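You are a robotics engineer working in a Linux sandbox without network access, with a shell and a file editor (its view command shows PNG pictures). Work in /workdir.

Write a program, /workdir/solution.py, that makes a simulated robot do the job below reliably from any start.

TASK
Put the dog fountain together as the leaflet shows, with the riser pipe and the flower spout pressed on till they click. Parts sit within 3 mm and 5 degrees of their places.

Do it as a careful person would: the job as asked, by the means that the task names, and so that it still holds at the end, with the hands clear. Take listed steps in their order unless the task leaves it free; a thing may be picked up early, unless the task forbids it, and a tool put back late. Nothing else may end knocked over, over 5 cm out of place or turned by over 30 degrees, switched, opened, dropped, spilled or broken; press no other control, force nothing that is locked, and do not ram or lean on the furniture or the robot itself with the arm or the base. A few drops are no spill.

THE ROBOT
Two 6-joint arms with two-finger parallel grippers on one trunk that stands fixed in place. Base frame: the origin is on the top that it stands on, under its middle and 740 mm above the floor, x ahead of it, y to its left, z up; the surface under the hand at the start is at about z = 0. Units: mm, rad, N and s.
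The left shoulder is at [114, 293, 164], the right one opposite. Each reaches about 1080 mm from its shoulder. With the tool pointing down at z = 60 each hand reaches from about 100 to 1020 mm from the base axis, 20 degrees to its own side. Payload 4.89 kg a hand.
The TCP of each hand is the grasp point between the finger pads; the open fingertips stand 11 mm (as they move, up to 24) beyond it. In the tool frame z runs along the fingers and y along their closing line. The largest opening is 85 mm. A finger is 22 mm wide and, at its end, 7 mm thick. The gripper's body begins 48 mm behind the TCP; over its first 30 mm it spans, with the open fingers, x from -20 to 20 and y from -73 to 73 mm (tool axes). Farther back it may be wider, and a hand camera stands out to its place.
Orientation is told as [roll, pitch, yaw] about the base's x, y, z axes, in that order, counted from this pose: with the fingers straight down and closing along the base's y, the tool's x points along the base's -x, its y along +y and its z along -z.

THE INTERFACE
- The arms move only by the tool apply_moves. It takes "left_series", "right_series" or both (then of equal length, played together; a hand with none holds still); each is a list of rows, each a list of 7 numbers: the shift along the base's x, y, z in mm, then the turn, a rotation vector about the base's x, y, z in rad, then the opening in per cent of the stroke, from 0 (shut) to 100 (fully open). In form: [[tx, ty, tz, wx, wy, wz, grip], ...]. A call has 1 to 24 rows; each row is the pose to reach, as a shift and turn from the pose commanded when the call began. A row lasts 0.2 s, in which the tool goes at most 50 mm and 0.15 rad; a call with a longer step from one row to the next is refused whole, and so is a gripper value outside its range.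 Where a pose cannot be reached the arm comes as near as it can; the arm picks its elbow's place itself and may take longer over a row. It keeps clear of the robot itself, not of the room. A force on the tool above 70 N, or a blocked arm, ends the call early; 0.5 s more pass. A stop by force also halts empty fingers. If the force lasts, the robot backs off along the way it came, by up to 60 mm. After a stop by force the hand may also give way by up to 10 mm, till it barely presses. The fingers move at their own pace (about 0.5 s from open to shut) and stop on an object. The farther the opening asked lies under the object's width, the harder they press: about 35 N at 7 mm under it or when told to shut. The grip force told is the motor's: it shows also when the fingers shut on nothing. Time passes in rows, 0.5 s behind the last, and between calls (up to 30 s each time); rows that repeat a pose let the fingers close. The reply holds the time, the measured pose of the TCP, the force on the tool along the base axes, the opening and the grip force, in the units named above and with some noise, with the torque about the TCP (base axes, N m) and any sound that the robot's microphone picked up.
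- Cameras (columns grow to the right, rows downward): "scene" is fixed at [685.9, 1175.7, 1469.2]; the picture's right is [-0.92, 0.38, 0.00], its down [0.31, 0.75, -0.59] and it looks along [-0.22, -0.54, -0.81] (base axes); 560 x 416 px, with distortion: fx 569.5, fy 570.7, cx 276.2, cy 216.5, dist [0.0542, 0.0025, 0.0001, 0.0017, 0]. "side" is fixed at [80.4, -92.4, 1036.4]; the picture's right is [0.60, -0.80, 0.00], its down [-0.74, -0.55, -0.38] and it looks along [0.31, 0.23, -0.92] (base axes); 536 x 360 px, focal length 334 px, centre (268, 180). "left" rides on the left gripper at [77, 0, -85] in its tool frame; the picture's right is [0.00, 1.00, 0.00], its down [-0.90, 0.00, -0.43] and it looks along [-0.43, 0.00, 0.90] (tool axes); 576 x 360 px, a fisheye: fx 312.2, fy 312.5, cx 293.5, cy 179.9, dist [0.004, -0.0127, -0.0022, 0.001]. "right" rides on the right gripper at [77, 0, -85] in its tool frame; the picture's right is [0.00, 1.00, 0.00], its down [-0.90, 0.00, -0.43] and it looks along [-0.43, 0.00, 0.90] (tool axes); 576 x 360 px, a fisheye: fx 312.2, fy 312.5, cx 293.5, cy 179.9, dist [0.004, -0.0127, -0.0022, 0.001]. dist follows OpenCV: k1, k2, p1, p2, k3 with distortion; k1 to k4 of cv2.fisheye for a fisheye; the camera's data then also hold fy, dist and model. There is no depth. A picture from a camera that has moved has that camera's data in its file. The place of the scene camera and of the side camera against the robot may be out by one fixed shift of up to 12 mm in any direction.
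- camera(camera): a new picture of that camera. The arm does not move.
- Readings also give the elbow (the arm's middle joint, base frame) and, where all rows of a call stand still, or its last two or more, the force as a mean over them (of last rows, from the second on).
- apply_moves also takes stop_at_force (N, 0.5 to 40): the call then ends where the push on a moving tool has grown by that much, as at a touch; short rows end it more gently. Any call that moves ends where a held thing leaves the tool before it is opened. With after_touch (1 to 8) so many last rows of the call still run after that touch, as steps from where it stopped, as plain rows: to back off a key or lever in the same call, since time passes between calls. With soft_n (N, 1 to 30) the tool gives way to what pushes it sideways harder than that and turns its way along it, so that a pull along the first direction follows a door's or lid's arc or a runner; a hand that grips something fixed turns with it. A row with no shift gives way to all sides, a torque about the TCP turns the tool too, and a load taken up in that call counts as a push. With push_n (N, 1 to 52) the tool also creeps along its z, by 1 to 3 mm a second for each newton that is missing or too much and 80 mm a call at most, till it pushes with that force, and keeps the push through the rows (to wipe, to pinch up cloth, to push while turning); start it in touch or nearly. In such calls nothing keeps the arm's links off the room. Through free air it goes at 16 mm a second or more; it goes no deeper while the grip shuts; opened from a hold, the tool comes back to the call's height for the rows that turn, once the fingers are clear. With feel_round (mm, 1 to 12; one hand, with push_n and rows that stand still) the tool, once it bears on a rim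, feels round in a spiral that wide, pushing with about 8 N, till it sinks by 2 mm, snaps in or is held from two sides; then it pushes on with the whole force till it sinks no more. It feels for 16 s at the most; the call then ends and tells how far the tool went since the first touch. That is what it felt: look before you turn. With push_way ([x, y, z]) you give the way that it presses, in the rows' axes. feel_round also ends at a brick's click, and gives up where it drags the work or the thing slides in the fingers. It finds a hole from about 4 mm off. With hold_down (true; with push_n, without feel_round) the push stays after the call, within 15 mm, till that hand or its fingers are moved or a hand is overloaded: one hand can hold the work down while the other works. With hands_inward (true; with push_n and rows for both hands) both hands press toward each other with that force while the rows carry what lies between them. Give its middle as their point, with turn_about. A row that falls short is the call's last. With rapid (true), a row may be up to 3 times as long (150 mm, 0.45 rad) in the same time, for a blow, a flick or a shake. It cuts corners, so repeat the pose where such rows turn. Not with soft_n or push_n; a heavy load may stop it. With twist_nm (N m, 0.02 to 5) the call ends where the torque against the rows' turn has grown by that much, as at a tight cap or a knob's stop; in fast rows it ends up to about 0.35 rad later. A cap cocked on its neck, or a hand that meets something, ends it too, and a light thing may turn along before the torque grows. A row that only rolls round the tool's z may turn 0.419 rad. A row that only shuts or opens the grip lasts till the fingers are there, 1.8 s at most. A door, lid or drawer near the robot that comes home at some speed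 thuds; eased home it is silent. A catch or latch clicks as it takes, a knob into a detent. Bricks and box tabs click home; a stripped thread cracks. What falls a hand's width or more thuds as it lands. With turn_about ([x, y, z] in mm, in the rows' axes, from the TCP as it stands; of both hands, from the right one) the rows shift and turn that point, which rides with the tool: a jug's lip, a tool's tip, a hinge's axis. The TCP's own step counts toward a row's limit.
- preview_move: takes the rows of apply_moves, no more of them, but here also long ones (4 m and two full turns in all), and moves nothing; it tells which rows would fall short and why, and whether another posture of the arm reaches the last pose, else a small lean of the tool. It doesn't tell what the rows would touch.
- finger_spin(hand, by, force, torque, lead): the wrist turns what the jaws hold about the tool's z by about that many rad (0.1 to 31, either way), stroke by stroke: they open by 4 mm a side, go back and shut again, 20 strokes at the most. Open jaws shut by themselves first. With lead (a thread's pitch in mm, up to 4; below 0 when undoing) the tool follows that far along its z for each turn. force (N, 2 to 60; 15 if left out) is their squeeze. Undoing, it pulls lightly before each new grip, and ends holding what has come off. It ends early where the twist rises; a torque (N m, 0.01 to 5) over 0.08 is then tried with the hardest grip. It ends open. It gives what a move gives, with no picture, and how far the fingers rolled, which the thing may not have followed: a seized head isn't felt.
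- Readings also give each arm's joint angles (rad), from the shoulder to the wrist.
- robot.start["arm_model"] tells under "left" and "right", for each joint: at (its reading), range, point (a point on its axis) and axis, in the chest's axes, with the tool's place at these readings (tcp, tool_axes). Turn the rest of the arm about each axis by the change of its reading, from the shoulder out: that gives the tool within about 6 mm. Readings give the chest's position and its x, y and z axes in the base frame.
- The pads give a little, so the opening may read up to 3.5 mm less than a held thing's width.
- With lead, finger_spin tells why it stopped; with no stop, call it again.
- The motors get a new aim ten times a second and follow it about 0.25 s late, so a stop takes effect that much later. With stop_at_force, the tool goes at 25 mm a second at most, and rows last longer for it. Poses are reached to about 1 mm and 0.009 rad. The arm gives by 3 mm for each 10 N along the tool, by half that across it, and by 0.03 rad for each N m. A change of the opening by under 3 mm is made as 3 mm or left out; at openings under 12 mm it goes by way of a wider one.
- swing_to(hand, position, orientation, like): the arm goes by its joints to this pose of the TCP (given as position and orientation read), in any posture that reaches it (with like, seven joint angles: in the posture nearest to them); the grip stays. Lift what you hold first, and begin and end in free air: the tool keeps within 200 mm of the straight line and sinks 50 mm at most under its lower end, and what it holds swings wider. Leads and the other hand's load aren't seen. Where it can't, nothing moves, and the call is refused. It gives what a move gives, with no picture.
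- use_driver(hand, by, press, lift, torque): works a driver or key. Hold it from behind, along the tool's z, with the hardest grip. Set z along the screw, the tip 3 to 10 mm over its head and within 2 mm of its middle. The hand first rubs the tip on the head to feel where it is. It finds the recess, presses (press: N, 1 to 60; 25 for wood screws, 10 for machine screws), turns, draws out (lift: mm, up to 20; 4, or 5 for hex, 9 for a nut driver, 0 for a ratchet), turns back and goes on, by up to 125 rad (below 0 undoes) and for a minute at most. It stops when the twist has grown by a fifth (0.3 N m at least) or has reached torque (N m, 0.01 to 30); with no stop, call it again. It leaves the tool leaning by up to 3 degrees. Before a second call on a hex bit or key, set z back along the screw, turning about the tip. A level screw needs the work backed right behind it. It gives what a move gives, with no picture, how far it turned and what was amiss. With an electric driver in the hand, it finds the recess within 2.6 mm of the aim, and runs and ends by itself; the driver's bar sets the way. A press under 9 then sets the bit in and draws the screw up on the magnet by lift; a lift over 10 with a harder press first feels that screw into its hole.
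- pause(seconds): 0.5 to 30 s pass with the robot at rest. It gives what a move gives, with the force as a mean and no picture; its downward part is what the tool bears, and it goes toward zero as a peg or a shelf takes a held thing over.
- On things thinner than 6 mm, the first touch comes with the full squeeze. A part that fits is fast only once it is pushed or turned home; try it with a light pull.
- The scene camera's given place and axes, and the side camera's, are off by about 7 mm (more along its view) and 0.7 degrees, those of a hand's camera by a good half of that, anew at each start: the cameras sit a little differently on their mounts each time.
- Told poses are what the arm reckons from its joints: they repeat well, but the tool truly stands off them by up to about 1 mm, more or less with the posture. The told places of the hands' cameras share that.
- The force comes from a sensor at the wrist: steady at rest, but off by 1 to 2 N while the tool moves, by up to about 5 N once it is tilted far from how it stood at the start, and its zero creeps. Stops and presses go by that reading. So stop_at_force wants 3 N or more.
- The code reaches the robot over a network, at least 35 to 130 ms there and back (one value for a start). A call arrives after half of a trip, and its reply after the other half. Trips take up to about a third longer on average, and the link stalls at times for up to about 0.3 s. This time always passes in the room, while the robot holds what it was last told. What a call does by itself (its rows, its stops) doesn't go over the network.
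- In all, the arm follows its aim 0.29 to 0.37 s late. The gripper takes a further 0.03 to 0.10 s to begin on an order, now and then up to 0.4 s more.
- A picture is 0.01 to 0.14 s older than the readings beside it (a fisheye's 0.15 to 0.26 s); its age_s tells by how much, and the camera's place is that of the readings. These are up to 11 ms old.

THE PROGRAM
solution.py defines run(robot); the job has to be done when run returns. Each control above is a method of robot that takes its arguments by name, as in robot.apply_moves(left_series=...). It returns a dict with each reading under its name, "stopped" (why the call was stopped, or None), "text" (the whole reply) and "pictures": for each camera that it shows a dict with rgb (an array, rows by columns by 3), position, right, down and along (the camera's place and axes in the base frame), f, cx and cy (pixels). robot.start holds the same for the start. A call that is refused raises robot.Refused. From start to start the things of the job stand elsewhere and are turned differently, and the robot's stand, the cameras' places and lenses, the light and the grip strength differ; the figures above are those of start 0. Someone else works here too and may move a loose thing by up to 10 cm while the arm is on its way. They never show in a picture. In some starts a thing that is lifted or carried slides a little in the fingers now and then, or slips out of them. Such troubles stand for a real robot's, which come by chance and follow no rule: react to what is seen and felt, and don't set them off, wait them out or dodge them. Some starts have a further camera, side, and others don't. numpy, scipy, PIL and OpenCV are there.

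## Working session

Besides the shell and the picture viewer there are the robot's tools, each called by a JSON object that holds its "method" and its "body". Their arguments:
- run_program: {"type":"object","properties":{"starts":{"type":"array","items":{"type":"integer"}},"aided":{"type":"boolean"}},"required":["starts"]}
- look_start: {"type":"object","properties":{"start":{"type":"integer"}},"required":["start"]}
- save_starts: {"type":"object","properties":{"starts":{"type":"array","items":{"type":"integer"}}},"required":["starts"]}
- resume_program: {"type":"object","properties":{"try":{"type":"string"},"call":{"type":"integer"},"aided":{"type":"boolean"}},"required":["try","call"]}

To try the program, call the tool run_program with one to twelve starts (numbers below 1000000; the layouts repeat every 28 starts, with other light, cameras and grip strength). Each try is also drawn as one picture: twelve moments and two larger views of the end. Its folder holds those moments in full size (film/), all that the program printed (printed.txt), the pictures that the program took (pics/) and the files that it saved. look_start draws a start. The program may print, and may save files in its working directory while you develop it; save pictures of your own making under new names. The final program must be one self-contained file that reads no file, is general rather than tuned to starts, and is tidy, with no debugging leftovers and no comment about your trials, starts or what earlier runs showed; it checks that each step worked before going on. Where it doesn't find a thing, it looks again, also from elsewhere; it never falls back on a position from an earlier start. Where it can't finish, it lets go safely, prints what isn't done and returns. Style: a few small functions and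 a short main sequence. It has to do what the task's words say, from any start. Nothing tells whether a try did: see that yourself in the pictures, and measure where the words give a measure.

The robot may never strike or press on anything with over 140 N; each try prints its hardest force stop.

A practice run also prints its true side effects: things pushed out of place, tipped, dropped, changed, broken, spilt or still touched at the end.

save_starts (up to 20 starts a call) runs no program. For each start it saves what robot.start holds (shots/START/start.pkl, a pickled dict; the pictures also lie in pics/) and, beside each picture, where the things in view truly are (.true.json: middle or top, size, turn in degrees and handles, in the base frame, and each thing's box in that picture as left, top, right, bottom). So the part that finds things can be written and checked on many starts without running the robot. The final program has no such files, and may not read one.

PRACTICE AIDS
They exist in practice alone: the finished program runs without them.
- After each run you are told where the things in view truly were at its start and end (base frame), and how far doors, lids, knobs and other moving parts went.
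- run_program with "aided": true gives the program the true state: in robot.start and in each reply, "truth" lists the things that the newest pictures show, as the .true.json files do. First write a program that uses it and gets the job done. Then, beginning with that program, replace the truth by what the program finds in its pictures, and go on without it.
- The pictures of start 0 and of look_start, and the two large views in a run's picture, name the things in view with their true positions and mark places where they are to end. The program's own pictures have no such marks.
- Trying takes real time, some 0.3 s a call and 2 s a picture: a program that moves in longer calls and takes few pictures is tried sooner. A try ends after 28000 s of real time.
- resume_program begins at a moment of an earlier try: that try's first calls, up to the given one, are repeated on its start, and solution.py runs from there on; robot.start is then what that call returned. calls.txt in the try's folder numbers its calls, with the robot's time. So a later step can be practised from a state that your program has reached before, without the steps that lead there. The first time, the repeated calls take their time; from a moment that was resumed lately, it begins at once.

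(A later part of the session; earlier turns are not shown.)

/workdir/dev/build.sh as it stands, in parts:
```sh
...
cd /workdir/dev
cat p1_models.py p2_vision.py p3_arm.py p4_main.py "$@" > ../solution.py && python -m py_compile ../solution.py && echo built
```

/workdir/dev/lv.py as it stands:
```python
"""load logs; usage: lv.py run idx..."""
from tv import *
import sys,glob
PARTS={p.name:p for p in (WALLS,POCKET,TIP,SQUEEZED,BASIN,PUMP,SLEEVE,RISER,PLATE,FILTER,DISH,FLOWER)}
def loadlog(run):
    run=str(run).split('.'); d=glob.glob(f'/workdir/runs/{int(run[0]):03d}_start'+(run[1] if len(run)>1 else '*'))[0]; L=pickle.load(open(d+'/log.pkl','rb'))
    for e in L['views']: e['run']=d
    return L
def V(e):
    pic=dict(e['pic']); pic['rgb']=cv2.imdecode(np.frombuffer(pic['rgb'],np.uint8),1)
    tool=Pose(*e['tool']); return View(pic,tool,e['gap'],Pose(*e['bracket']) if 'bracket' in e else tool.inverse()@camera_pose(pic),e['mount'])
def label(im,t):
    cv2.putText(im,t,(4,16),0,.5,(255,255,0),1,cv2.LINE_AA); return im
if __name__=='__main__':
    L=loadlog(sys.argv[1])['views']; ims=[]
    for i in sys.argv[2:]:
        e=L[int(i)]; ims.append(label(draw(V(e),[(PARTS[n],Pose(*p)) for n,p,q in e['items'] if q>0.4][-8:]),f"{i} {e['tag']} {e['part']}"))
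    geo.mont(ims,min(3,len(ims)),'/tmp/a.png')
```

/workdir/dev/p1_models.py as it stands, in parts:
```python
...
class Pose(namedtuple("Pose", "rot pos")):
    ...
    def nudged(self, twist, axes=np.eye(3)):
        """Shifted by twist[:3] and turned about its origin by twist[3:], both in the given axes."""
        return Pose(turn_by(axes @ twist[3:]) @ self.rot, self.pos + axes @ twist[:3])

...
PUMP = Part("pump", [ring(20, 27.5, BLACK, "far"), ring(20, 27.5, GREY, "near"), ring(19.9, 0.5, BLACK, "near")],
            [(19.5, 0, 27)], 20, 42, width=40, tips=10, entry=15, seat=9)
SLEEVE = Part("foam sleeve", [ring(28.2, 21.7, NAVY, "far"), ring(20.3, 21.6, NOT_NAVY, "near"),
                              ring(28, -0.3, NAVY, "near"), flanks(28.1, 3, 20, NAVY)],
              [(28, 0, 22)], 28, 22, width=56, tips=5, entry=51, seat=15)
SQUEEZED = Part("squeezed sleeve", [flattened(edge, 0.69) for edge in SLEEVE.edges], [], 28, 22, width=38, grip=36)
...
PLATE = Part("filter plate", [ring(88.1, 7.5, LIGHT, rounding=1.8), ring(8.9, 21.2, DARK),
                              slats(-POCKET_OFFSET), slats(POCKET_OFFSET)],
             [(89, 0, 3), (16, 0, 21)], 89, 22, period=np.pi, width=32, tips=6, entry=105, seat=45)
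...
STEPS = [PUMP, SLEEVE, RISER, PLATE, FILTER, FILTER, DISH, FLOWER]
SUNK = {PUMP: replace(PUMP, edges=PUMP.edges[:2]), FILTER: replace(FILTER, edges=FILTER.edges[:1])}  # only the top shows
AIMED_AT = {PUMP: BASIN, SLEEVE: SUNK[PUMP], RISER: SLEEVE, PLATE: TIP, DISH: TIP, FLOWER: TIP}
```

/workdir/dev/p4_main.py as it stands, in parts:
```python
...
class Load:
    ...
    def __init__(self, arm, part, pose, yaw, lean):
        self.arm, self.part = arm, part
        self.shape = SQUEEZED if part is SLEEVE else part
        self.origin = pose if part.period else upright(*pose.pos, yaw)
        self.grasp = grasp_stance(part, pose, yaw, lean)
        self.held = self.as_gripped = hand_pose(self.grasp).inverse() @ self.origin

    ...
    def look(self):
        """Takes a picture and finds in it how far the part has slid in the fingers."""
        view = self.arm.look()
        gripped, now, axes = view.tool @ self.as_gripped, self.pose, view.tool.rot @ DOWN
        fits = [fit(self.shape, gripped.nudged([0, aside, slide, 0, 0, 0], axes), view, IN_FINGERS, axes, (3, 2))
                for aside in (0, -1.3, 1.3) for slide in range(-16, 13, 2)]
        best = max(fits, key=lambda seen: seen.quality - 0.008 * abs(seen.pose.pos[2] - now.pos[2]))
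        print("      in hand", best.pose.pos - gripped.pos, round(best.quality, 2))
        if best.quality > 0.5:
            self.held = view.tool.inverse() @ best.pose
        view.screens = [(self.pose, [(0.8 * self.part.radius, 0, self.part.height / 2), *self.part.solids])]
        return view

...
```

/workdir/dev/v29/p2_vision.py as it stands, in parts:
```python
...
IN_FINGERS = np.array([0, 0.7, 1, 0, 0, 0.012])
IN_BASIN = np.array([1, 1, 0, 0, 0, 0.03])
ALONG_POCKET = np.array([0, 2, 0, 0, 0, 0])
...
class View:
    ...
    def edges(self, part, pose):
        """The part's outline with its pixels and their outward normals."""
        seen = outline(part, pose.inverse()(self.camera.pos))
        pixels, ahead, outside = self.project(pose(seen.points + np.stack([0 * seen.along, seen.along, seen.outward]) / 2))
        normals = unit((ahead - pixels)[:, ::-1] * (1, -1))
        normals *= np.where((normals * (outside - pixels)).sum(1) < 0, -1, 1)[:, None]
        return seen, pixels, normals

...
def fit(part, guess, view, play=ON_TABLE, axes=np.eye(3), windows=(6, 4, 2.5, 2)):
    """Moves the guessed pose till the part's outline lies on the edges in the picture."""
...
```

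```bash
cd /workdir/dev; cat p9_dev.py; cat t25.py; cat ev.py; cat t14.py; ls ../runs | tail -5
```

```text
# ================= development hooks
import pickle, sys, time
np.set_printoptions(suppress=True, precision=2, linewidth=220)
LOG = []; TRUTH = [[]]; CALLS = [0]; MOVES = []; CUR = ['']; KNOWN = {}
import builtins, io
TEXT = io.StringIO()
def print(*a):
    builtins.print(*a, file=TEXT)
    if str(a[0]).startswith(('Stopped', 'SUM')): builtins.print(*a)
def _flush():
    open('log.txt', 'w').write(TEXT.getvalue())
    pickle.dump(dict(views=LOG, moves=MOVES), open('log.pkl', 'wb'))
def _tr(name):
    return [(t['centre'], t['yaw'], t['tilt'], t['foot_top_z']) for t in TRUTH[0] if name in t['name']]
_look = Arm.look
def look(self):
    v = _look(self)
    f = sys._getframe(1)
    if f.f_code.co_name == 'look': f = sys._getframe(3)
    pic = dict(v.lens); pic['rgb'] = cv2.imencode('.png', np.asarray(pic['rgb']))[1].tobytes()
    LOG.append(dict(tag=f.f_code.co_name, part=CUR[0], line=f.f_lineno, side=self.side, pic=pic, tool=tuple(v.tool), gap=self.gap, mount=self.mount.copy(), bracket=tuple(self.bracket), truth=TRUTH[0], call=CALLS[0], items=[]))
    v.index = len(LOG) - 1
    print(f' [{CALLS[0]}] look {v.index} {f.f_code.co_name} {self.side} t={self.reply["clock"]} at', self.stance, 'gap', self.gap, _tr(CUR[0]) if CUR[0] else '')
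    for t in TRUTH[0]:
        if 'filter' in t['name'] and 'carbon' in t['name'] or 'pot' in t['name']: continue
        old = KNOWN.get(t['name'])
        if old is not None and np.linalg.norm(np.subtract(old, t['centre'])) > 2.5 and not (CUR[0] and CUR[0] in t['name']): print('   !! MOVED', t['name'], old, t['centre'], t['tilt'])
        KNOWN[t['name']] = t['centre']
    return v
Arm.look = look
_fit = fit
def fit(part, guess, view, *a, **k):
    s = _fit(part, guess, view, *a, **k)
    f = sys._getframe(1)
    if f.f_code.co_name not in ('search', '<listcomp>', 'look', 'best_turn'):
        h = view.tool.inverse() @ s.pose
        print('      fit', part.name, s.pose.pos, 'yaw %.3f tilt %.3f q %.2f' % (s.pose.yaw, s.pose.tilt, s.quality), 'in hand', h.pos, '%.3f' % np.arctan2(h.rot[0, 2], -h.rot[2, 2]))
        LOG[view.index]['items'].append((part.name, tuple(s.pose), s.quality))
    return s
_search = search
def search(part, view, centre, reach, *a, **k):
    t = time.time(); r = _search(part, view, centre, reach, *a, **k)
    print('      search', view.index, part.name, [(s.pose.pos[:2].round(1).tolist(), round(float(s.pose.yaw), 3), round(float(s.quality), 2)) for s in r[:3] if s.quality > 0.4 or s is r[0]], '%.1fs' % (time.time() - t))
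    if r: LOG[view.index]['items'].append((part.name, tuple(r[0].pose), r[0].quality))
    return r
search.__name__ = 'search'
_fit_mount = fit_mount
def fit_mount(views, basin):
    m, b = _fit_mount(views, basin)
    print('   mount', m * [1, 1, 1, 1e3, 1e3, 1e3], b.pos, [round(float(quality(BASIN, b, v)), 2) for v in views], _tr('basin'))
    for v in views: LOG[v.index]['mount'] = m
    return m, b
_play = Arm.play
def play(self, stances, **o):
    old = self.aim.copy(); ok = _play(self, stances, **o)
    MOVES.append(dict(side=self.side, frm=old, aim=self.aim.copy(), stance=self.stance, opt=o, ok=ok, part=CUR[0], force=self.reading('ft_force'), gap=self.gap, call=CALLS[0]))
    extra = [l for l in self.reply['text'].split('\n') if not l.startswith(('left_', 'right_', 'chest', 'clock')) and 'joints allow' not in l]
    extra = [l.replace('the force on the tool changed by as much as was asked', 'touch').replace("; the commanded pose now lies on the row's line, as far along as the tool got", '') for l in extra]
    if extra: print(f' [{CALLS[0]}] move t={self.reply["clock"]}', o, 'at', self.stance, 'gap', self.gap, 'F', self.reading('ft_force'), extra)
    return ok
Arm.play = play
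_llook = Load.look
def llook(self):
    try:
        return _llook(self)
    finally:
        LOG[-1]['items'].append((self.shape.name, tuple(self.pose), 1.0))
Load.look = llook
_install = install
def install(bench, part):
    CUR[0] = part.name; print('=====', part.name)
    return _install(bench, part)
def _wrap(name):
    f = globals()[name]
    def g(*a, **k):
        try:
            r = f(*a, **k)
        except Exception as e:
            print('   ##', name, 'raised', repr(e)); raise
        if not r and name not in ('put_back', 'take_out', 'nudge', 'drag'): print('   ##', name, 'failed')
        if name in ('put_back', 'take_out', 'nudge', 'drag'): print('   ##', name)
        return r
    globals()[name] = g
for _n in ('plan_grasp', 'pick_up', 'bring_over', 'lower_in', 'is_seated', 'put_back', 'take_out', 'sight_seat', 'nudge', 'drag'): _wrap(_n)
_run = run
def run(robot):
    for name in ('camera', 'apply_moves', 'preview_move', 'pause', 'swing_to'):
        def wrapped(_f=getattr(robot, name), _n=name, **k):
            CALLS[0] += 1
            r = _f(**k)
            if _n == 'camera': TRUTH[0] = r.get('truth', [])
            return r
        setattr(robot, name, wrapped)
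    try:
        _run(robot)
    finally:
        _flush()
"""in-hand fits of wide parts against truth"""
from lv import *
import glob
DOWN=np.diag([-1.,1,-1])
from multiprocessing import Pool
def cases():
    out=[]
    for d in sorted(glob.glob('../runs/02[349]_start*')+glob.glob('../runs/039_start*')):
        r=d.split('/')[-1]; r=r[:3]+'.'+r.split('start')[1]; L=loadlog(r)['views']; g=None
        for i,e in enumerate(L):
            if e['part'] not in ('filter plate','drinking dish'): continue
            if e['tag']=='close_in': g=e
            if e['tag'] in ('bring_over','is_down') and g: out.append((r,i,g,e))
    return out
BARE=replace(PLATE,edges=PLATE.edges[:2],period=0)
def one(c):
    r,i,g,e=c; part=PARTS[e['part']]; v=V(e)
    origin=Pose(*g['items'][-1][1]); held=Pose(*g['tool']).inverse()@origin
    gripped,axes=v.tool@held,v.tool.rot@DOWN
    t=[x for x in e['truth'] if x['name']==part.name][0]; res=[]
    for shape,play,win in ((part,IN_FINGERS,(3,2)),(BARE if part is PLATE else part,IN_FINGERS,(3,2)),(BARE if part is PLATE else part,np.array([0,.7,1,0,.015,0]),(4,3,2)),(BARE if part is PLATE else part,np.array([.5,.7,1,.005,.03,0]),(6,4,3,2))):
        fits=[fit(shape,gripped.nudged([0,a,s,0,0,0],axes),v,play,axes,win) for a in (0,-1.3,1.3) for s in range(-16,13,2)]
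        b=max(fits,key=lambda s:s.quality-0.008*abs(s.pose.pos[2]-gripped.pos[2]))
        res.append((*(b.pose([0,0,11])-t['centre']),b.quality,np.degrees(b.pose.tilt)-t['tilt']))
    return r,i,part.name,t['tilt'],gripped([0,0,11])[2]-t['centre'][2],np.array(res)
if __name__=='__main__':
    R=Pool().map(one,cases())
    for nm in ('filter plate','drinking dish'):
        A=np.array([x[5] for x in R if x[2]==nm and x[3]<6]); print(nm,len(A))
        for k in range(A.shape[1]):
            a=A[:,k]; print(k,'rms',np.sqrt((a[:,[0,1,2,4]]**2).mean(0)).round(2),'max',np.abs(a[:,[0,1,2,4]]).max(0).round(1),'q',np.percentile(a[:,3],[0,5,50]).round(2))
    for x in R:
        if x[5][0,3]<0.55 or abs(x[5][:,2]).max()>2.5: print(x[0],x[1],x[2][:6],'tilt',x[3],'slide %.1f'%x[4],' | '.join('%.1f q%.2f t%.1f'%(a[2],a[3],a[4]) for a in x[5]))
"""events of runs: ev.py 19 20"""
import sys,glob,re
for d in sorted(sum([glob.glob(f'/workdir/runs/{int(a):03d}_*') for a in sys.argv[1:]],[]),key=lambda d:(d.split('/')[-1][:3],int(d.split('start')[-1]))):
    try: T=open(d+'/log.txt').read().split('\n')
    except FileNotFoundError: continue
    out=[]
    for l in T:
        if l.startswith('====='): out.append('| '+l[6:].split()[-1][:6])
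        elif '##' in l: out.append('['+l.split('##')[1].strip()+']')
        elif 'feel_round' in l: out.append('feel'+(re.search(r'touch: (\[.*?\])',l).group(1).replace(' ','') if 'touch: [' in l else ''))
        elif l.startswith('   check'): out.append(l.split()[-1])
        elif 'MOVED' in l: out.append('<moved %s>'%l.split()[3])
        elif 'left the tool' in l: out.append('<slip>')
        elif l.startswith('Stopped'): out.append(l[:70])
        elif l.startswith('   mount'): out.append('m')
    print(d.split('/')[-1],' '.join(out))
from lv import *
import glob
for d in sorted(glob.glob('/workdir/runs/%03d_start*'%int(sys.argv[1]))):
    L=pickle.load(open(d+'/log.pkl','rb')); K={}; F=[]
    for e in L['views']:
        f=[t for t in e['truth'] if 'carbon' in t['name']]
        if len(f)==2: F=f
        for t in e['truth']: K[t['name']]=t
    b=np.array([t for n,t in K.items() if 'basin' in n][0]['centre'])
    s=d[-8:]
    for k in ('pump','sleeve','riser','plate','dish','flower'):
        t=[t for n,t in K.items() if k in n][0]; s+=f" {k} {(t['centre'][0]-b[0]):.0f},{(t['centre'][1]-b[1]):.0f}"
        if k=='plate': pl=t
    for t in F:
        r=np.array(t['centre'])-b; P=upright(0,0,0,np.radians(pl['yaw'])).inverse()(r); s+=f" filt {abs(P[0])-52:.1f},{P[1]:.1f}"
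    print(s)
039_start51
039_start52
039_start53
039_start54
039_start55
```

```bash
cd /workdir/dev; python - <<'E'
import re
p='p1_models.py'; s=open(p).read()
s=s.replace('''SUNK = {PUMP''','''HELD = {SLEEVE: SQUEEZED, PLATE: replace(PLATE, edges=PLATE.edges[:2], period=0)}  # what is fitted in the fingers
SUNK = {PUMP''')
open(p,'w').write(s)
p='p2_vision.py'; s=open(p).read()
s=s.replace('''IN_BASIN =''','''WIDE_IN_FINGERS = np.array([0.5, 0.7, 1, 0.005, 0.03, 0])
IN_BASIN =''',1)
open(p,'w').write(s)
p='p4_main.py'; s=open(p).read()
s=s.replace("self.shape = SQUEEZED if part is SLEEVE else part","self.shape = HELD.get(part, part)")
s=s.replace('''        fits = [fit(self.shape, gripped.nudged([0, aside, slide, 0, 0, 0], axes), view, IN_FINGERS, axes, (3, 2))
''','''        play, windows = (WIDE_IN_FINGERS, (6, 4, 3, 2)) if self.part.radius > 50 else (IN_FINGERS, (3, 2))
        fits = [fit(self.shape, gripped.nudged([0, aside, slide, 0, 0, 0], axes), view, play, axes, windows)
''')
open(p,'w').write(s)
E
diff v29/p4_main.py p4_main.py | head -80; ./build.sh p9_dev.py; for f in ../runs/0[1-3]*/log.txt; do awk -v F=$f '/^=====/{p=$0} /left the tool|Dropped/{print F, p, substr($0,1,150)}' $f; done | grep -v raised | head -40
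```

```text
6a7
> ARM_FOOT = 120.0                         # radius of the room that an arm's base takes
35c36
<         taken = [(self.fountain.pos, BASIN.radius), *((arm.base, 120) for arm in self.arms),
---
>         taken = [(self.fountain.pos, BASIN.radius), *((arm.base, ARM_FOOT) for arm in self.arms),
128c129
<         self.shape = SQUEEZED if part is SLEEVE else part
---
>         self.shape = HELD.get(part, part)
136a138,142
>     @property
>     def sidestep(self):
>         """The shift from where the part stood to where it can go up and down without brushing the arm's base."""
>         return np.array([max(0, ARM_FOOT + self.part.radius - apart(self.origin.pos, self.arm.base)), 0, 0])
> 
170c176,177
<         fits = [fit(self.shape, gripped.nudged([0, aside, slide, 0, 0, 0], axes), view, IN_FINGERS, axes, (3, 2))
---
>         play, windows = (WIDE_IN_FINGERS, (6, 4, 3, 2)) if self.part.radius > 50 else (IN_FINGERS, (3, 2))
>         fits = [fit(self.shape, gripped.nudged([0, aside, slide, 0, 0, 0], axes), view, play, axes, windows)
274c281,282
<     down = load.stance_for(load.origin, load.grasp[3])
---
>     place = Pose(load.origin.rot, load.origin.pos + load.sidestep)
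>     down = load.stance_for(place, load.grasp[3])
278c286
<     bench.note(load.part, load.origin)
---
>     bench.note(load.part, place)
336c344,345
<     load.carry([raised(arm.aim, 88)])
---
>     clear = arm.aim + np.r_[load.sidestep, 0, 0]
>     load.carry([raised(arm.aim, 18), raised(clear, 22), raised(clear, 88)])
381,386c390,397
< def jiggle(arm, depth):
<     """Shakes the sleeve between loose fingers while they sink, so that it slips down over the pump."""
<     arm.set_fingers(SLEEVE.width + 1)
<     sideways = np.r_[hand_rot(*arm.aim[3:])[:, 1], 0, 0]
<     arm.follow([raised(arm.aim + shift * sideways, -depth * count / 5)
<                 for count, shift in enumerate((1.5, -1.5, 2.5, -2.5, 0), 1)], speed=1.5)
---
> def swirl(arm, seated, stages):
>     """Circles over the stance for a seated sleeve. Each stage is an opening, a radius and the height to end at."""
>     angles = np.linspace(0, 6 * np.pi, 19)
>     circles = np.c_[np.cos(angles), np.sin(angles), np.zeros((19, 3))]
>     for opening, radius, height in stages:
>         arm.set_fingers(opening)
>         path = np.linspace(arm.aim, raised(seated, height), 19)
>         arm.follow([*(path + radius * circles)[1:], path[-1]], speed=2)
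390,391c401,403
<     """Sets the squeezed sleeve on top of the pump, where it may spring round."""
<     load.arm.creep(raised(load.stance_for(seat, load.arm.aim[3]), SLEEVE.height), 4)
---
>     """Sets the squeezed sleeve on top of the pump, and lets it spring round between fingers that guide it down."""
>     seated = load.stance_for(seat, load.arm.aim[3])
>     load.arm.creep(raised(seated, SLEEVE.height), 4)
393c405,406
<     jiggle(load.arm, 14)
---
>     seated[2] = SLEEVE.seat + load.grasp[2]
>     swirl(load.arm, seated, [(48, 0, 15), (53, 3, 10), (57.5, 1.5, 6)])
398,403c411,416
<     """Rights a sleeve that hangs cocked on the pump."""
<     beside = np.r_[seat([0, 0, 35]), yaw, 0]
<     load.arm.opening = SLEEVE.width + 22
<     load.arm.follow([raised(beside, 55), raised(beside, 35)])
<     load.arm.creep(beside)
<     jiggle(load.arm, 5)
---
>     """Rights a sleeve that hangs cocked on the pump, by lifting its low side."""
>     arm, seated = load.arm, grasp_stance(SLEEVE, seat, yaw, 0)
>     arm.opening = OPEN
>     arm.follow([raised(seated, 60), raised(seated, 30)])
>     if arm.creep(seated):
>         swirl(arm, seated, [(64, 0, 4), (60.5, 0, 8), (57, 2, 1)])
408a422
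>     shape = SUNK.get(part, part)
411,414c425,430
built
../runs/019_start3/log.txt ===== pump  [47] move t=98.6 {} at [306.1  538.8  158.8    0.54   0.12] gap 0.0 F [ 0.6  0.4 -0.5] ['heard: thud', 'stopped in row 4 (left hand): the held thing 
../runs/020_start2/log.txt   [5] move t=148.5 {} at [277.4  141.5   50.5    1.57  -0.  ] gap 58.0 F [1.2 0.7 0.5] ['stopped in row 3 (left hand): the held thing left the tool; th
../runs/023_start15/log.txt ===== flower spout  [229] move t=372.4 {} at [ 381.3  -192.1   119.9    -0.22   -0.01] gap 9.2 F [-0.6 -0.8 -0.3] ['stopped in row 5 (right hand): the held thing left th
../runs/023_start17/log.txt ===== drinking dish  [241] move t=368.0 {} at [297.3  -95.8  116.5    0.01   0.  ] gap 0.0 F [-0.9  0.2 -0.2] ['stopped in row 5 (right hand): the held thing left the too
../runs/024_start33/log.txt ===== pump  [65] move t=117.8 {} at [327.3  475.7  159.5    0.67   0.24] gap 0.0 F [-0.7 -0.3  0.3] ['heard: thud', 'stopped in row 7 (left hand): the held thing
../runs/029_start42/log.txt ===== pump  [47] move t=98.0 {} at [245.   569.   121.3    0.6    0.12] gap 18.9 F [-0.2  0.  -0.2] ['stopped in row 5 (left hand): the held thing left the tool;
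../runs/031_start44/log.txt   [88] move t=281.8 {'stop_at_force': 4} at [514.7 513.4  28.3   0.    0. ] gap 52.8 F [-0.1  0.   0. ] ['stopped in row 9 (left hand): the held thing 
../runs/031_start44/log.txt   [96] move t=293.8 {} at [514.3 513.5  51.4   0.   -0. ] gap 50.4 F [ 0.   0.3 -1.1] ['stopped in row 4 (left hand): the held thing left the tool; the
../runs/031_start44/log.txt  SUM 0 50 gap 50.7 1.9 50.4 0.1 17 [([515.0, 514.0, 11.0], -104.0, 0, [0.0, 22.0])] stopped in row 4 (left hand): the held thing left the tool; the com
../runs/037_start44/log.txt   [414] move t=861.7 {} at [303.8  139.3   51.9    0.01   0.01] gap 54.1 F [ 0.  -0.8 -0.3] ['stopped in row 5 (left hand): the held thing left the too
../runs/037_start44/log.txt   [600] move t=1174.8 {} at [304.3 133.   54.3  -0.    0. ] gap 53.6 F [-1.1 -0.3 -0.4] ['stopped in row 9 (left hand): the held thing left the tool; t
../runs/037_start44/log.txt   [693] move t=1339.2 {} at [299.5  136.3   42.7    1.57   0.  ] gap 57.7 F [-0.4  0.2 -0.5] ['stopped in row 9 (left hand): the held thing left the to
../runs/039_start44/log.txt ===== filter plate  [162] move t=288.1 {} at [295.7  374.8  118.    -0.75   0.12] gap 0.0 F [ 0.5  0.5 -0.4] ['stopped in row 5 (left hand): the held thing left the tool
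../runs/039_start47/log.txt ===== foam sleeve  [81] move t=155.1 {} at [291.8 145.1  51.3   0.    0. ] gap 63.1 F [ 0.2 -0.2 -0.4] ['stopped in row 15 (left hand): the held thing left the tool; th
../runs/039_start55/log.txt ===== foam sleeve  [75] move t=143.0 {} at [262.   134.8   52.6    0.     0.01] gap 53.9 F [-0.2 -0.2 -0.1] ['stopped in row 10 (left hand): the held thing left the too
```

{"method": "run_program", "body": {"starts": [56,57,58,59,60,61,62,63,64,65,66,67], "aided": true}}

```text
start 56: the program ran to its end; ended at 911 s after 548 calls; force stops 0; side effects: none; picture: runs/040_start56/film.png
truly, at the start (base frame, mm): fountain basin middle [298.0, 142.0, 39.0], turned -91.0 degrees; cordless pump middle [284.0, 578.0, 21.0], turned -66.0 degrees; foam sleeve middle [403.0, 575.0, 11.0], turned -102.0 degrees; filter plate middle [295.0, 385.0, 11.0], turned -70.0 degrees; carbon filter middle [481.0, 182.0, 9.0], turned 8.0 degrees; carbon filter middle [452.0, -31.0, 9.0], turned 23.0 degrees; drinking dish middle [298.0, -91.0, 11.0], turned -90.0 degrees; riser pipe middle [375.0, -235.0, 33.0], turned 145.0 degrees; flower spout middle [477.0, -250.0, 17.0], turned -145.0 degrees; leaflet middle [639.0, 125.0, 133.0], turned -93.0 degrees; clay flowerpot middle [665.0, 730.0, 44.0], turned -180.0 degrees
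truly, at the end (base frame, mm): fountain basin middle [224.0, 159.0, 39.0], turned -95.0 degrees; cordless pump middle [225.0, 159.0, 30.0], turned -123.0 degrees; foam sleeve middle [225.0, 159.0, 26.0], turned -109.0 degrees; filter plate middle [225.0, 159.0, 56.0], turned -95.0 degrees; carbon filter middle [220.0, 107.0, 57.0], turned 85.0 degrees; carbon filter middle [452.0, -31.0, 9.0], turned 23.0 degrees; drinking dish middle [298.0, -91.0, 11.0], turned -90.0 degrees; riser pipe middle [225.0, 159.0, 72.0], turned 175.0 degrees; flower spout middle [477.0, -250.0, 17.0], turned -145.0 degrees; leaflet middle [639.0, 125.0, 133.0], turned -93.0 degrees
Stopped, since the carbon filter could not be put in. Not done: carbon filter, drinking dish, flower spout

start 57: the program ran to its end; ended at 529 s after 288 calls; force stops 0; side effects: none; picture: runs/040_start57/film.png
truly, at the start (base frame, mm): fountain basin middle [254.0, 143.0, 39.0], turned -99.0 degrees; cordless pump middle [267.0, 536.0, 21.0], turned -119.0 degrees; foam sleeve middle [427.0, 553.0, 11.0], turned -55.0 degrees; filter plate middle [274.0, 384.0, 11.0], turned -78.0 degrees; carbon filter middle [452.0, 315.0, 9.0], turned -1.0 degrees; carbon filter middle [430.0, -42.0, 9.0], turned -14.0 degrees; drinking dish middle [266.0, -98.0, 11.0], turned -90.0 degrees; riser pipe middle [327.0, -280.0, 33.0], turned 151.0 degrees; flower spout middle [399.0, -278.0, 17.0], turned 152.0 degrees; leaflet middle [626.0, 215.0, 133.0], turned -95.0 degrees
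truly, at the end (base frame, mm): fountain basin middle [254.0, 143.0, 39.0], turned -99.0 degrees; cordless pump middle [254.0, 144.0, 30.0], turned -170.0 degrees; foam sleeve middle [254.0, 144.0, 26.0], turned -45.0 degrees; filter plate middle [254.0, 144.0, 56.0], turned -93.0 degrees; carbon filter middle [258.0, 196.0, 57.0], turned -94.0 degrees; drinking dish middle [254.0, 143.0, 81.0], turned -61.0 degrees; riser pipe middle [254.0, 144.0, 72.0], turned -178.0 degrees; flower spout middle [292.0, -299.0, 18.0], turned -163.0 degrees; clay flowerpot middle [675.0, -410.0, 44.0], turned 180.0 degrees; leaflet middle [626.0, 215.0, 133.0], turned -95.0 degrees
Stopped, since the flower spout was not found. Not done: flower spout

start 58: the program ran to its end; ended at 408 s after 250 calls; force stops 0; side effects: none; picture: runs/040_start58/film.png
truly, at the start (base frame, mm): fountain basin middle [276.0, 143.0, 39.0], turned -84.0 degrees; cordless pump middle [195.0, 557.0, 21.0], turned -75.0 degrees; foam sleeve middle [442.0, 517.0, 11.0], turned -78.0 degrees; filter plate middle [273.0, 382.0, 11.0], turned -94.0 degrees; carbon filter middle [449.0, 258.0, 9.0], turned -7.0 degrees; carbon filter middle [491.0, 148.0, 9.0], turned 2.0 degrees; drinking dish middle [259.0, -87.0, 11.0], turned -86.0 degrees; riser pipe middle [236.0, -270.0, 33.0], turned -147.0 degrees; flower spout middle [443.0, -220.0, 17.0], turned 161.0 degrees; clay flowerpot middle [665.0, 730.0, 44.0], turned 180.0 degrees; leaflet middle [639.0, 145.0, 133.0], turned -89.0 degrees
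truly, at the end (base frame, mm): fountain basin middle [276.0, 143.0, 39.0], turned -84.0 degrees; foam sleeve middle [276.0, 142.0, 26.0], turned -76.0 degrees; filter plate middle [276.0, 142.0, 56.0], turned -90.0 degrees; carbon filter middle [276.0, 194.0, 57.0], turned -89.0 degrees; carbon filter middle [277.0, 90.0, 57.0], turned 90.0 degrees; drinking dish middle [276.0, 142.0, 81.0], turned -58.0 degrees; riser pipe middle [276.0, 143.0, 72.0], turned -153.0 degrees; flower spout middle [276.0, 143.0, 112.0], turned -151.0 degrees; clay flowerpot middle [675.0, -410.0, 44.0], turned 180.0 degrees

start 59: the program ran to its end; ended at 404 s after 247 calls; force stops 0; side effects: none; picture: runs/040_start59/film.png
truly, at the start (base frame, mm): fountain basin middle [254.0, 129.0, 39.0], turned -89.0 degrees; cordless pump middle [228.0, 553.0, 21.0], turned -86.0 degrees; foam sleeve middle [450.0, 507.0, 11.0], turned -83.0 degrees; filter plate middle [269.0, 386.0, 11.0], turned -74.0 degrees; carbon filter middle [432.0, 278.0, 9.0], turned -4.0 degrees; carbon filter middle [413.0, 86.0, 9.0], turned -21.0 degrees; drinking dish middle [274.0, -94.0, 11.0], turned -95.0 degrees; riser pipe middle [207.0, -247.0, 33.0], turned 146.0 degrees; flower spout middle [384.0, -262.0, 17.0], turned 178.0 degrees; leaflet middle [628.0, 244.0, 133.0], turned -99.0 degrees; clay flowerpot middle [665.0, 730.0, 44.0], turned 180.0 degrees
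truly, at the end (base frame, mm): fountain basin middle [254.0, 129.0, 39.0], turned -89.0 degrees; cordless pump middle [254.0, 128.0, 30.0], turned -155.0 degrees; foam sleeve middle [254.0, 129.0, 26.0], turned -75.0 degrees; filter plate middle [254.0, 128.0, 56.0], turned -90.0 degrees; carbon filter middle [254.0, 181.0, 57.0], turned -90.0 degrees; carbon filter middle [253.0, 75.0, 57.0], turned 90.0 degrees; drinking dish middle [254.0, 128.0, 81.0], turned -67.0 degrees; riser pipe middle [254.0, 128.0, 72.0], turned 123.0 degrees; flower spout middle [254.0, 128.0, 112.0], turned -150.0 degrees; leaflet middle [628.0, 244.0, 133.0], turned -99.0 degrees; clay flowerpot middle [675.0, -410.0, 44.0], turned 180.0 degrees

start 60: the program ran to its end; ended at 371 s after 229 calls; force stops 0; side effects: none; picture: runs/040_start60/film.png
truly, at the start (base frame, mm): fountain basin middle [284.0, 143.0, 39.0], turned -95.0 degrees; cordless pump middle [154.0, 560.0, 21.0], turned -112.0 degrees; foam sleeve middle [362.0, 561.0, 11.0], turned -80.0 degrees; filter plate middle [295.0, 385.0, 11.0], turned -70.0 degrees; carbon filter middle [452.0, 325.0, 9.0], turned 10.0 degrees; carbon filter middle [446.0, 83.0, 9.0], turned -18.0 degrees; drinking dish middle [273.0, -92.0, 11.0], turned -89.0 degrees; riser pipe middle [275.0, -251.0, 33.0], turned 149.0 degrees; flower spout middle [440.0, -269.0, 17.0], turned -169.0 degrees; leaflet middle [618.0, 110.0, 133.0], turned -83.0 degrees; clay flowerpot middle [665.0, 730.0, 44.0], turned 180.0 degrees
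truly, at the end (base frame, mm): fountain basin middle [284.0, 143.0, 39.0], turned -95.0 degrees; foam sleeve middle [285.0, 142.0, 26.0], turned -75.0 degrees; filter plate middle [285.0, 142.0, 56.0], turned -91.0 degrees; carbon filter middle [285.0, 195.0, 57.0], turned -91.0 degrees; carbon filter middle [285.0, 90.0, 57.0], turned 89.0 degrees; drinking dish middle [285.0, 142.0, 81.0], turned -60.0 degrees; riser pipe middle [285.0, 143.0, 72.0], turned 142.0 degrees; flower spout middle [285.0, 143.0, 112.0], turned -150.0 degrees; clay flowerpot middle [675.0, -410.0, 44.0], turned 180.0 degrees

start 61: the program ran to its end; ended at 402 s after 252 calls; force stops 0; side effects: none; picture: runs/040_start61/film.png
truly, at the start (base frame, mm): fountain basin middle [296.0, 143.0, 39.0], turned -85.0 degrees; cordless pump middle [202.0, 559.0, 21.0], turned -81.0 degrees; foam sleeve middle [461.0, 447.0, 11.0], turned -106.0 degrees; filter plate middle [256.0, 380.0, 11.0], turned -70.0 degrees; carbon filter middle [431.0, 323.0, 9.0], turned -39.0 degrees; carbon filter middle [495.0, 24.0, 9.0], turned -6.0 degrees; drinking dish middle [288.0, -93.0, 11.0], turned -85.0 degrees; riser pipe middle [122.0, -110.0, 33.0], turned -169.0 degrees; flower spout middle [481.0, -240.0, 17.0], turned -172.0 degrees; leaflet middle [645.0, 131.0, 133.0], turned -87.0 degrees; clay flowerpot middle [665.0, 730.0, 44.0], turned 180.0 degrees
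truly, at the end (base frame, mm): fountain basin middle [296.0, 143.0, 39.0], turned -85.0 degrees; foam sleeve middle [295.0, 143.0, 26.0], turned -111.0 degrees; filter plate middle [296.0, 143.0, 56.0], turned -94.0 degrees; carbon filter middle [292.0, 91.0, 57.0], turned 86.0 degrees; carbon filter middle [300.0, 194.0, 57.0], turned -94.0 degrees; drinking dish middle [295.0, 143.0, 81.0], turned -56.0 degrees; riser pipe middle [295.0, 143.0, 72.0], turned -138.0 degrees; flower spout middle [295.0, 143.0, 112.0], turned -150.0 degrees; clay flowerpot middle [675.0, -410.0, 44.0], turned 180.0 degrees

start 62: the program ran to its end; ended at 376 s after 233 calls; force stops 0; side effects: none; picture: runs/040_start62/film.png
truly, at the start (base frame, mm): fountain basin middle [280.0, 143.0, 39.0], turned -88.0 degrees; cordless pump middle [184.0, 545.0, 21.0], turned -99.0 degrees; foam sleeve middle [341.0, 543.0, 11.0], turned -121.0 degrees; filter plate middle [276.0, 386.0, 11.0], turned -88.0 degrees; carbon filter middle [489.0, 165.0, 9.0], turned 2.0 degrees; carbon filter middle [454.0, -14.0, 9.0], turned -12.0 degrees; drinking dish middle [277.0, -86.0, 11.0], turned -84.0 degrees; riser pipe middle [172.0, -235.0, 33.0], turned -164.0 degrees; flower spout middle [321.0, -272.0, 17.0], turned -173.0 degrees; leaflet middle [646.0, 48.0, 133.0], turned -83.0 degrees; clay flowerpot middle [665.0, 730.0, 44.0], turned 180.0 degrees; clay flowerpot middle [675.0, -410.0, 44.0], turned 180.0 degrees
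truly, at the end (base frame, mm): fountain basin middle [280.0, 143.0, 39.0], turned -88.0 degrees; foam sleeve middle [280.0, 144.0, 26.0], turned -128.0 degrees; filter plate middle [279.0, 144.0, 56.0], turned -90.0 degrees; carbon filter middle [280.0, 91.0, 57.0], turned 90.0 degrees; carbon filter middle [279.0, 196.0, 57.0], turned -89.0 degrees; drinking dish middle [280.0, 144.0, 81.0], turned -55.0 degrees; riser pipe middle [280.0, 144.0, 72.0], turned 176.0 degrees; flower spout middle [280.0, 144.0, 112.0], turned -150.0 degrees; clay flowerpot middle [675.0, -410.0, 44.0], turned 180.0 degrees

start 63: the program ran to its end; ended at 385 s after 226 calls; force stops 0; side effects: none; picture: runs/040_start63/film.png
truly, at the start (base frame, mm): fountain basin middle [259.0, 144.0, 39.0], turned -98.0 degrees; cordless pump middle [222.0, 579.0, 21.0], turned -91.0 degrees; foam sleeve middle [406.0, 571.0, 11.0], turned -77.0 degrees; filter plate middle [293.0, 379.0, 11.0], turned -76.0 degrees; carbon filter middle [454.0, 217.0, 9.0], turned 21.0 degrees; carbon filter middle [451.0, 85.0, 9.0], turned 5.0 degrees; drinking dish middle [274.0, -86.0, 11.0], turned -92.0 degrees; riser pipe middle [201.0, -220.0, 33.0], turned -171.0 degrees; flower spout middle [393.0, -243.0, 17.0], turned -142.0 degrees; leaflet middle [630.0, 179.0, 133.0], turned -86.0 degrees; clay flowerpot middle [665.0, 730.0, 44.0], turned 180.0 degrees; clay flowerpot middle [675.0, -410.0, 44.0], turned 180.0 degrees
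truly, at the end (base frame, mm): fountain basin middle [259.0, 144.0, 39.0], turned -98.0 degrees; cordless pump middle [259.0, 144.0, 30.0], turned -148.0 degrees; foam sleeve middle [259.0, 143.0, 26.0], turned -76.0 degrees; filter plate middle [260.0, 143.0, 56.0], turned -90.0 degrees; carbon filter middle [260.0, 91.0, 57.0], turned 90.0 degrees; carbon filter middle [261.0, 195.0, 57.0], turned -90.0 degrees; drinking dish middle [259.0, 143.0, 81.0], turned -64.0 degrees; riser pipe middle [259.0, 144.0, 72.0], turned 166.0 degrees; flower spout middle [259.0, 144.0, 112.0], turned -90.0 degrees; clay flowerpot middle [675.0, -410.0, 44.0], turned 180.0 degrees; leaflet middle [630.0, 179.0, 133.0], turned -86.0 degrees

start 64: the program ran to its end; ended at 385 s after 225 calls; force stops 0; side effects: none; picture: runs/040_start64/film.png
truly, at the start (base frame, mm): fountain basin middle [293.0, 145.0, 39.0], turned -93.0 degrees; cordless pump middle [265.0, 547.0, 21.0], turned -99.0 degrees; foam sleeve middle [398.0, 546.0, 11.0], turned -99.0 degrees; filter plate middle [281.0, 384.0, 11.0], turned -70.0 degrees; carbon filter middle [471.0, 235.0, 9.0], turned 16.0 degrees; carbon filter middle [470.0, 4.0, 9.0], turned 28.0 degrees; drinking dish middle [306.0, -75.0, 11.0], turned -91.0 degrees; riser pipe middle [265.0, -208.0, 33.0], turned -174.0 degrees; flower spout middle [448.0, -254.0, 17.0], turned -162.0 degrees; leaflet middle [641.0, 66.0, 133.0], turned -94.0 degrees; clay flowerpot middle [665.0, 730.0, 44.0], turned 180.0 degrees
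truly, at the end (base frame, mm): fountain basin middle [293.0, 145.0, 39.0], turned -93.0 degrees; cordless pump middle [293.0, 145.0, 30.0], turned -154.0 degrees; foam sleeve middle [293.0, 145.0, 26.0], turned -108.0 degrees; filter plate middle [293.0, 145.0, 56.0], turned -90.0 degrees; carbon filter middle [294.0, 197.0, 57.0], turned -90.0 degrees; carbon filter middle [294.0, 92.0, 57.0], turned 90.0 degrees; drinking dish middle [293.0, 145.0, 81.0], turned -62.0 degrees; riser pipe middle [293.0, 145.0, 72.0], turned -144.0 degrees; flower spout middle [293.0, 145.0, 112.0], turned -150.0 degrees; clay flowerpot middle [675.0, -410.0, 44.0], turned 180.0 degrees

start 65: the program ran to its end; ended at 366 s after 230 calls; force stops 0; side effects: none; picture: runs/040_start65/film.png
truly, at the start (base frame, mm): fountain basin middle [282.0, 140.0, 39.0], turned -91.0 degrees; cordless pump middle [249.0, 558.0, 21.0], turned -77.0 degrees; foam sleeve middle [407.0, 552.0, 11.0], turned -112.0 degrees; filter plate middle [242.0, 398.0, 11.0], turned -87.0 degrees; carbon filter middle [407.0, 296.0, 9.0], turned -27.0 degrees; carbon filter middle [424.0, -42.0, 9.0], turned 29.0 degrees; drinking dish middle [266.0, -86.0, 11.0], turned -90.0 degrees; riser pipe middle [231.0, -269.0, 33.0], turned 148.0 degrees; flower spout middle [311.0, -287.0, 17.0], turned 160.0 degrees; leaflet middle [619.0, 184.0, 133.0], turned -83.0 degrees; clay flowerpot middle [665.0, 730.0, 44.0], turned -180.0 degrees
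truly, at the end (base frame, mm): fountain basin middle [282.0, 140.0, 39.0], turned -91.0 degrees; cordless pump middle [281.0, 141.0, 30.0], turned -121.0 degrees; foam sleeve middle [282.0, 141.0, 26.0], turned -105.0 degrees; filter plate middle [281.0, 141.0, 56.0], turned -90.0 degrees; carbon filter middle [281.0, 89.0, 57.0], turned 90.0 degrees; carbon filter middle [282.0, 193.0, 57.0], turned -89.0 degrees; drinking dish middle [282.0, 141.0, 81.0], turned -61.0 degrees; riser pipe middle [281.0, 141.0, 72.0], turned 142.0 degrees; flower spout middle [281.0, 141.0, 112.0], turned -149.0 degrees; clay flowerpot middle [675.0, -410.0, 44.0], turned -180.0 degrees; leaflet middle [619.0, 184.0, 133.0], turned -83.0 degrees

start 66: the program ran to its end; ended at 383 s after 232 calls; force stops 0; side effects: none; picture: runs/040_start66/film.png
truly, at the start (base frame, mm): fountain basin middle [308.0, 129.0, 39.0], turned -90.0 degrees; cordless pump middle [190.0, 546.0, 21.0], turned -96.0 degrees; foam sleeve middle [385.0, 552.0, 11.0], turned -90.0 degrees; filter plate middle [260.0, 385.0, 11.0], turned -81.0 degrees; carbon filter middle [446.0, 346.0, 9.0], turned -10.0 degrees; carbon filter middle [466.0, 87.0, 9.0], turned 12.0 degrees; drinking dish middle [206.0, -97.0, 11.0], turned -91.0 degrees; riser pipe middle [318.0, -272.0, 33.0], turned -156.0 degrees; flower spout middle [434.0, -269.0, 17.0], turned -171.0 degrees; leaflet middle [643.0, 53.0, 133.0], turned -89.0 degrees
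truly, at the end (base frame, mm): fountain basin middle [308.0, 129.0, 39.0], turned -90.0 degrees; cordless pump middle [309.0, 129.0, 30.0], turned 179.0 degrees; foam sleeve middle [309.0, 129.0, 26.0], turned -93.0 degrees; filter plate middle [309.0, 129.0, 56.0], turned -90.0 degrees; carbon filter middle [309.0, 182.0, 57.0], turned -89.0 degrees; carbon filter middle [309.0, 77.0, 57.0], turned 91.0 degrees; drinking dish middle [309.0, 129.0, 81.0], turned -62.0 degrees; riser pipe middle [309.0, 129.0, 72.0], turned -128.0 degrees; flower spout middle [309.0, 129.0, 112.0], turned -150.0 degrees; clay flowerpot middle [675.0, -410.0, 44.0], turned 180.0 degrees

start 67: the program ran to its end; ended at 401 s after 266 calls; force stops 0; side effects: none; picture: runs/040_start67/film.png
truly, at the start (base frame, mm): fountain basin middle [291.0, 142.0, 39.0], turned -91.0 degrees; cordless pump middle [124.0, 532.0, 21.0], turned -70.0 degrees; foam sleeve middle [241.0, 554.0, 11.0], turned -113.0 degrees; filter plate middle [246.0, 375.0, 11.0], turned -68.0 degrees; carbon filter middle [493.0, 164.0, 9.0], turned -5.0 degrees; carbon filter middle [430.0, 83.0, 9.0], turned 6.0 degrees; drinking dish middle [296.0, -90.0, 11.0], turned -84.0 degrees; riser pipe middle [204.0, -257.0, 33.0], turned 178.0 degrees; flower spout middle [331.0, -250.0, 17.0], turned -157.0 degrees; leaflet middle [640.0, 130.0, 133.0], turned -87.0 degrees
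truly, at the end (base frame, mm): fountain basin middle [291.0, 142.0, 39.0], turned -91.0 degrees; cordless pump middle [291.0, 142.0, 30.0], turned -154.0 degrees; foam sleeve middle [291.0, 142.0, 26.0], turned -142.0 degrees; filter plate middle [291.0, 143.0, 56.0], turned -90.0 degrees; carbon filter middle [291.0, 90.0, 57.0], turned 91.0 degrees; carbon filter middle [291.0, 195.0, 57.0], turned -90.0 degrees; drinking dish middle [291.0, 142.0, 81.0], turned -54.0 degrees; riser pipe middle [291.0, 142.0, 72.0], turned 153.0 degrees; flower spout middle [291.0, 142.0, 112.0], turned -150.0 degrees; clay flowerpot middle [675.0, -410.0, 44.0], turned -180.0 degrees
```

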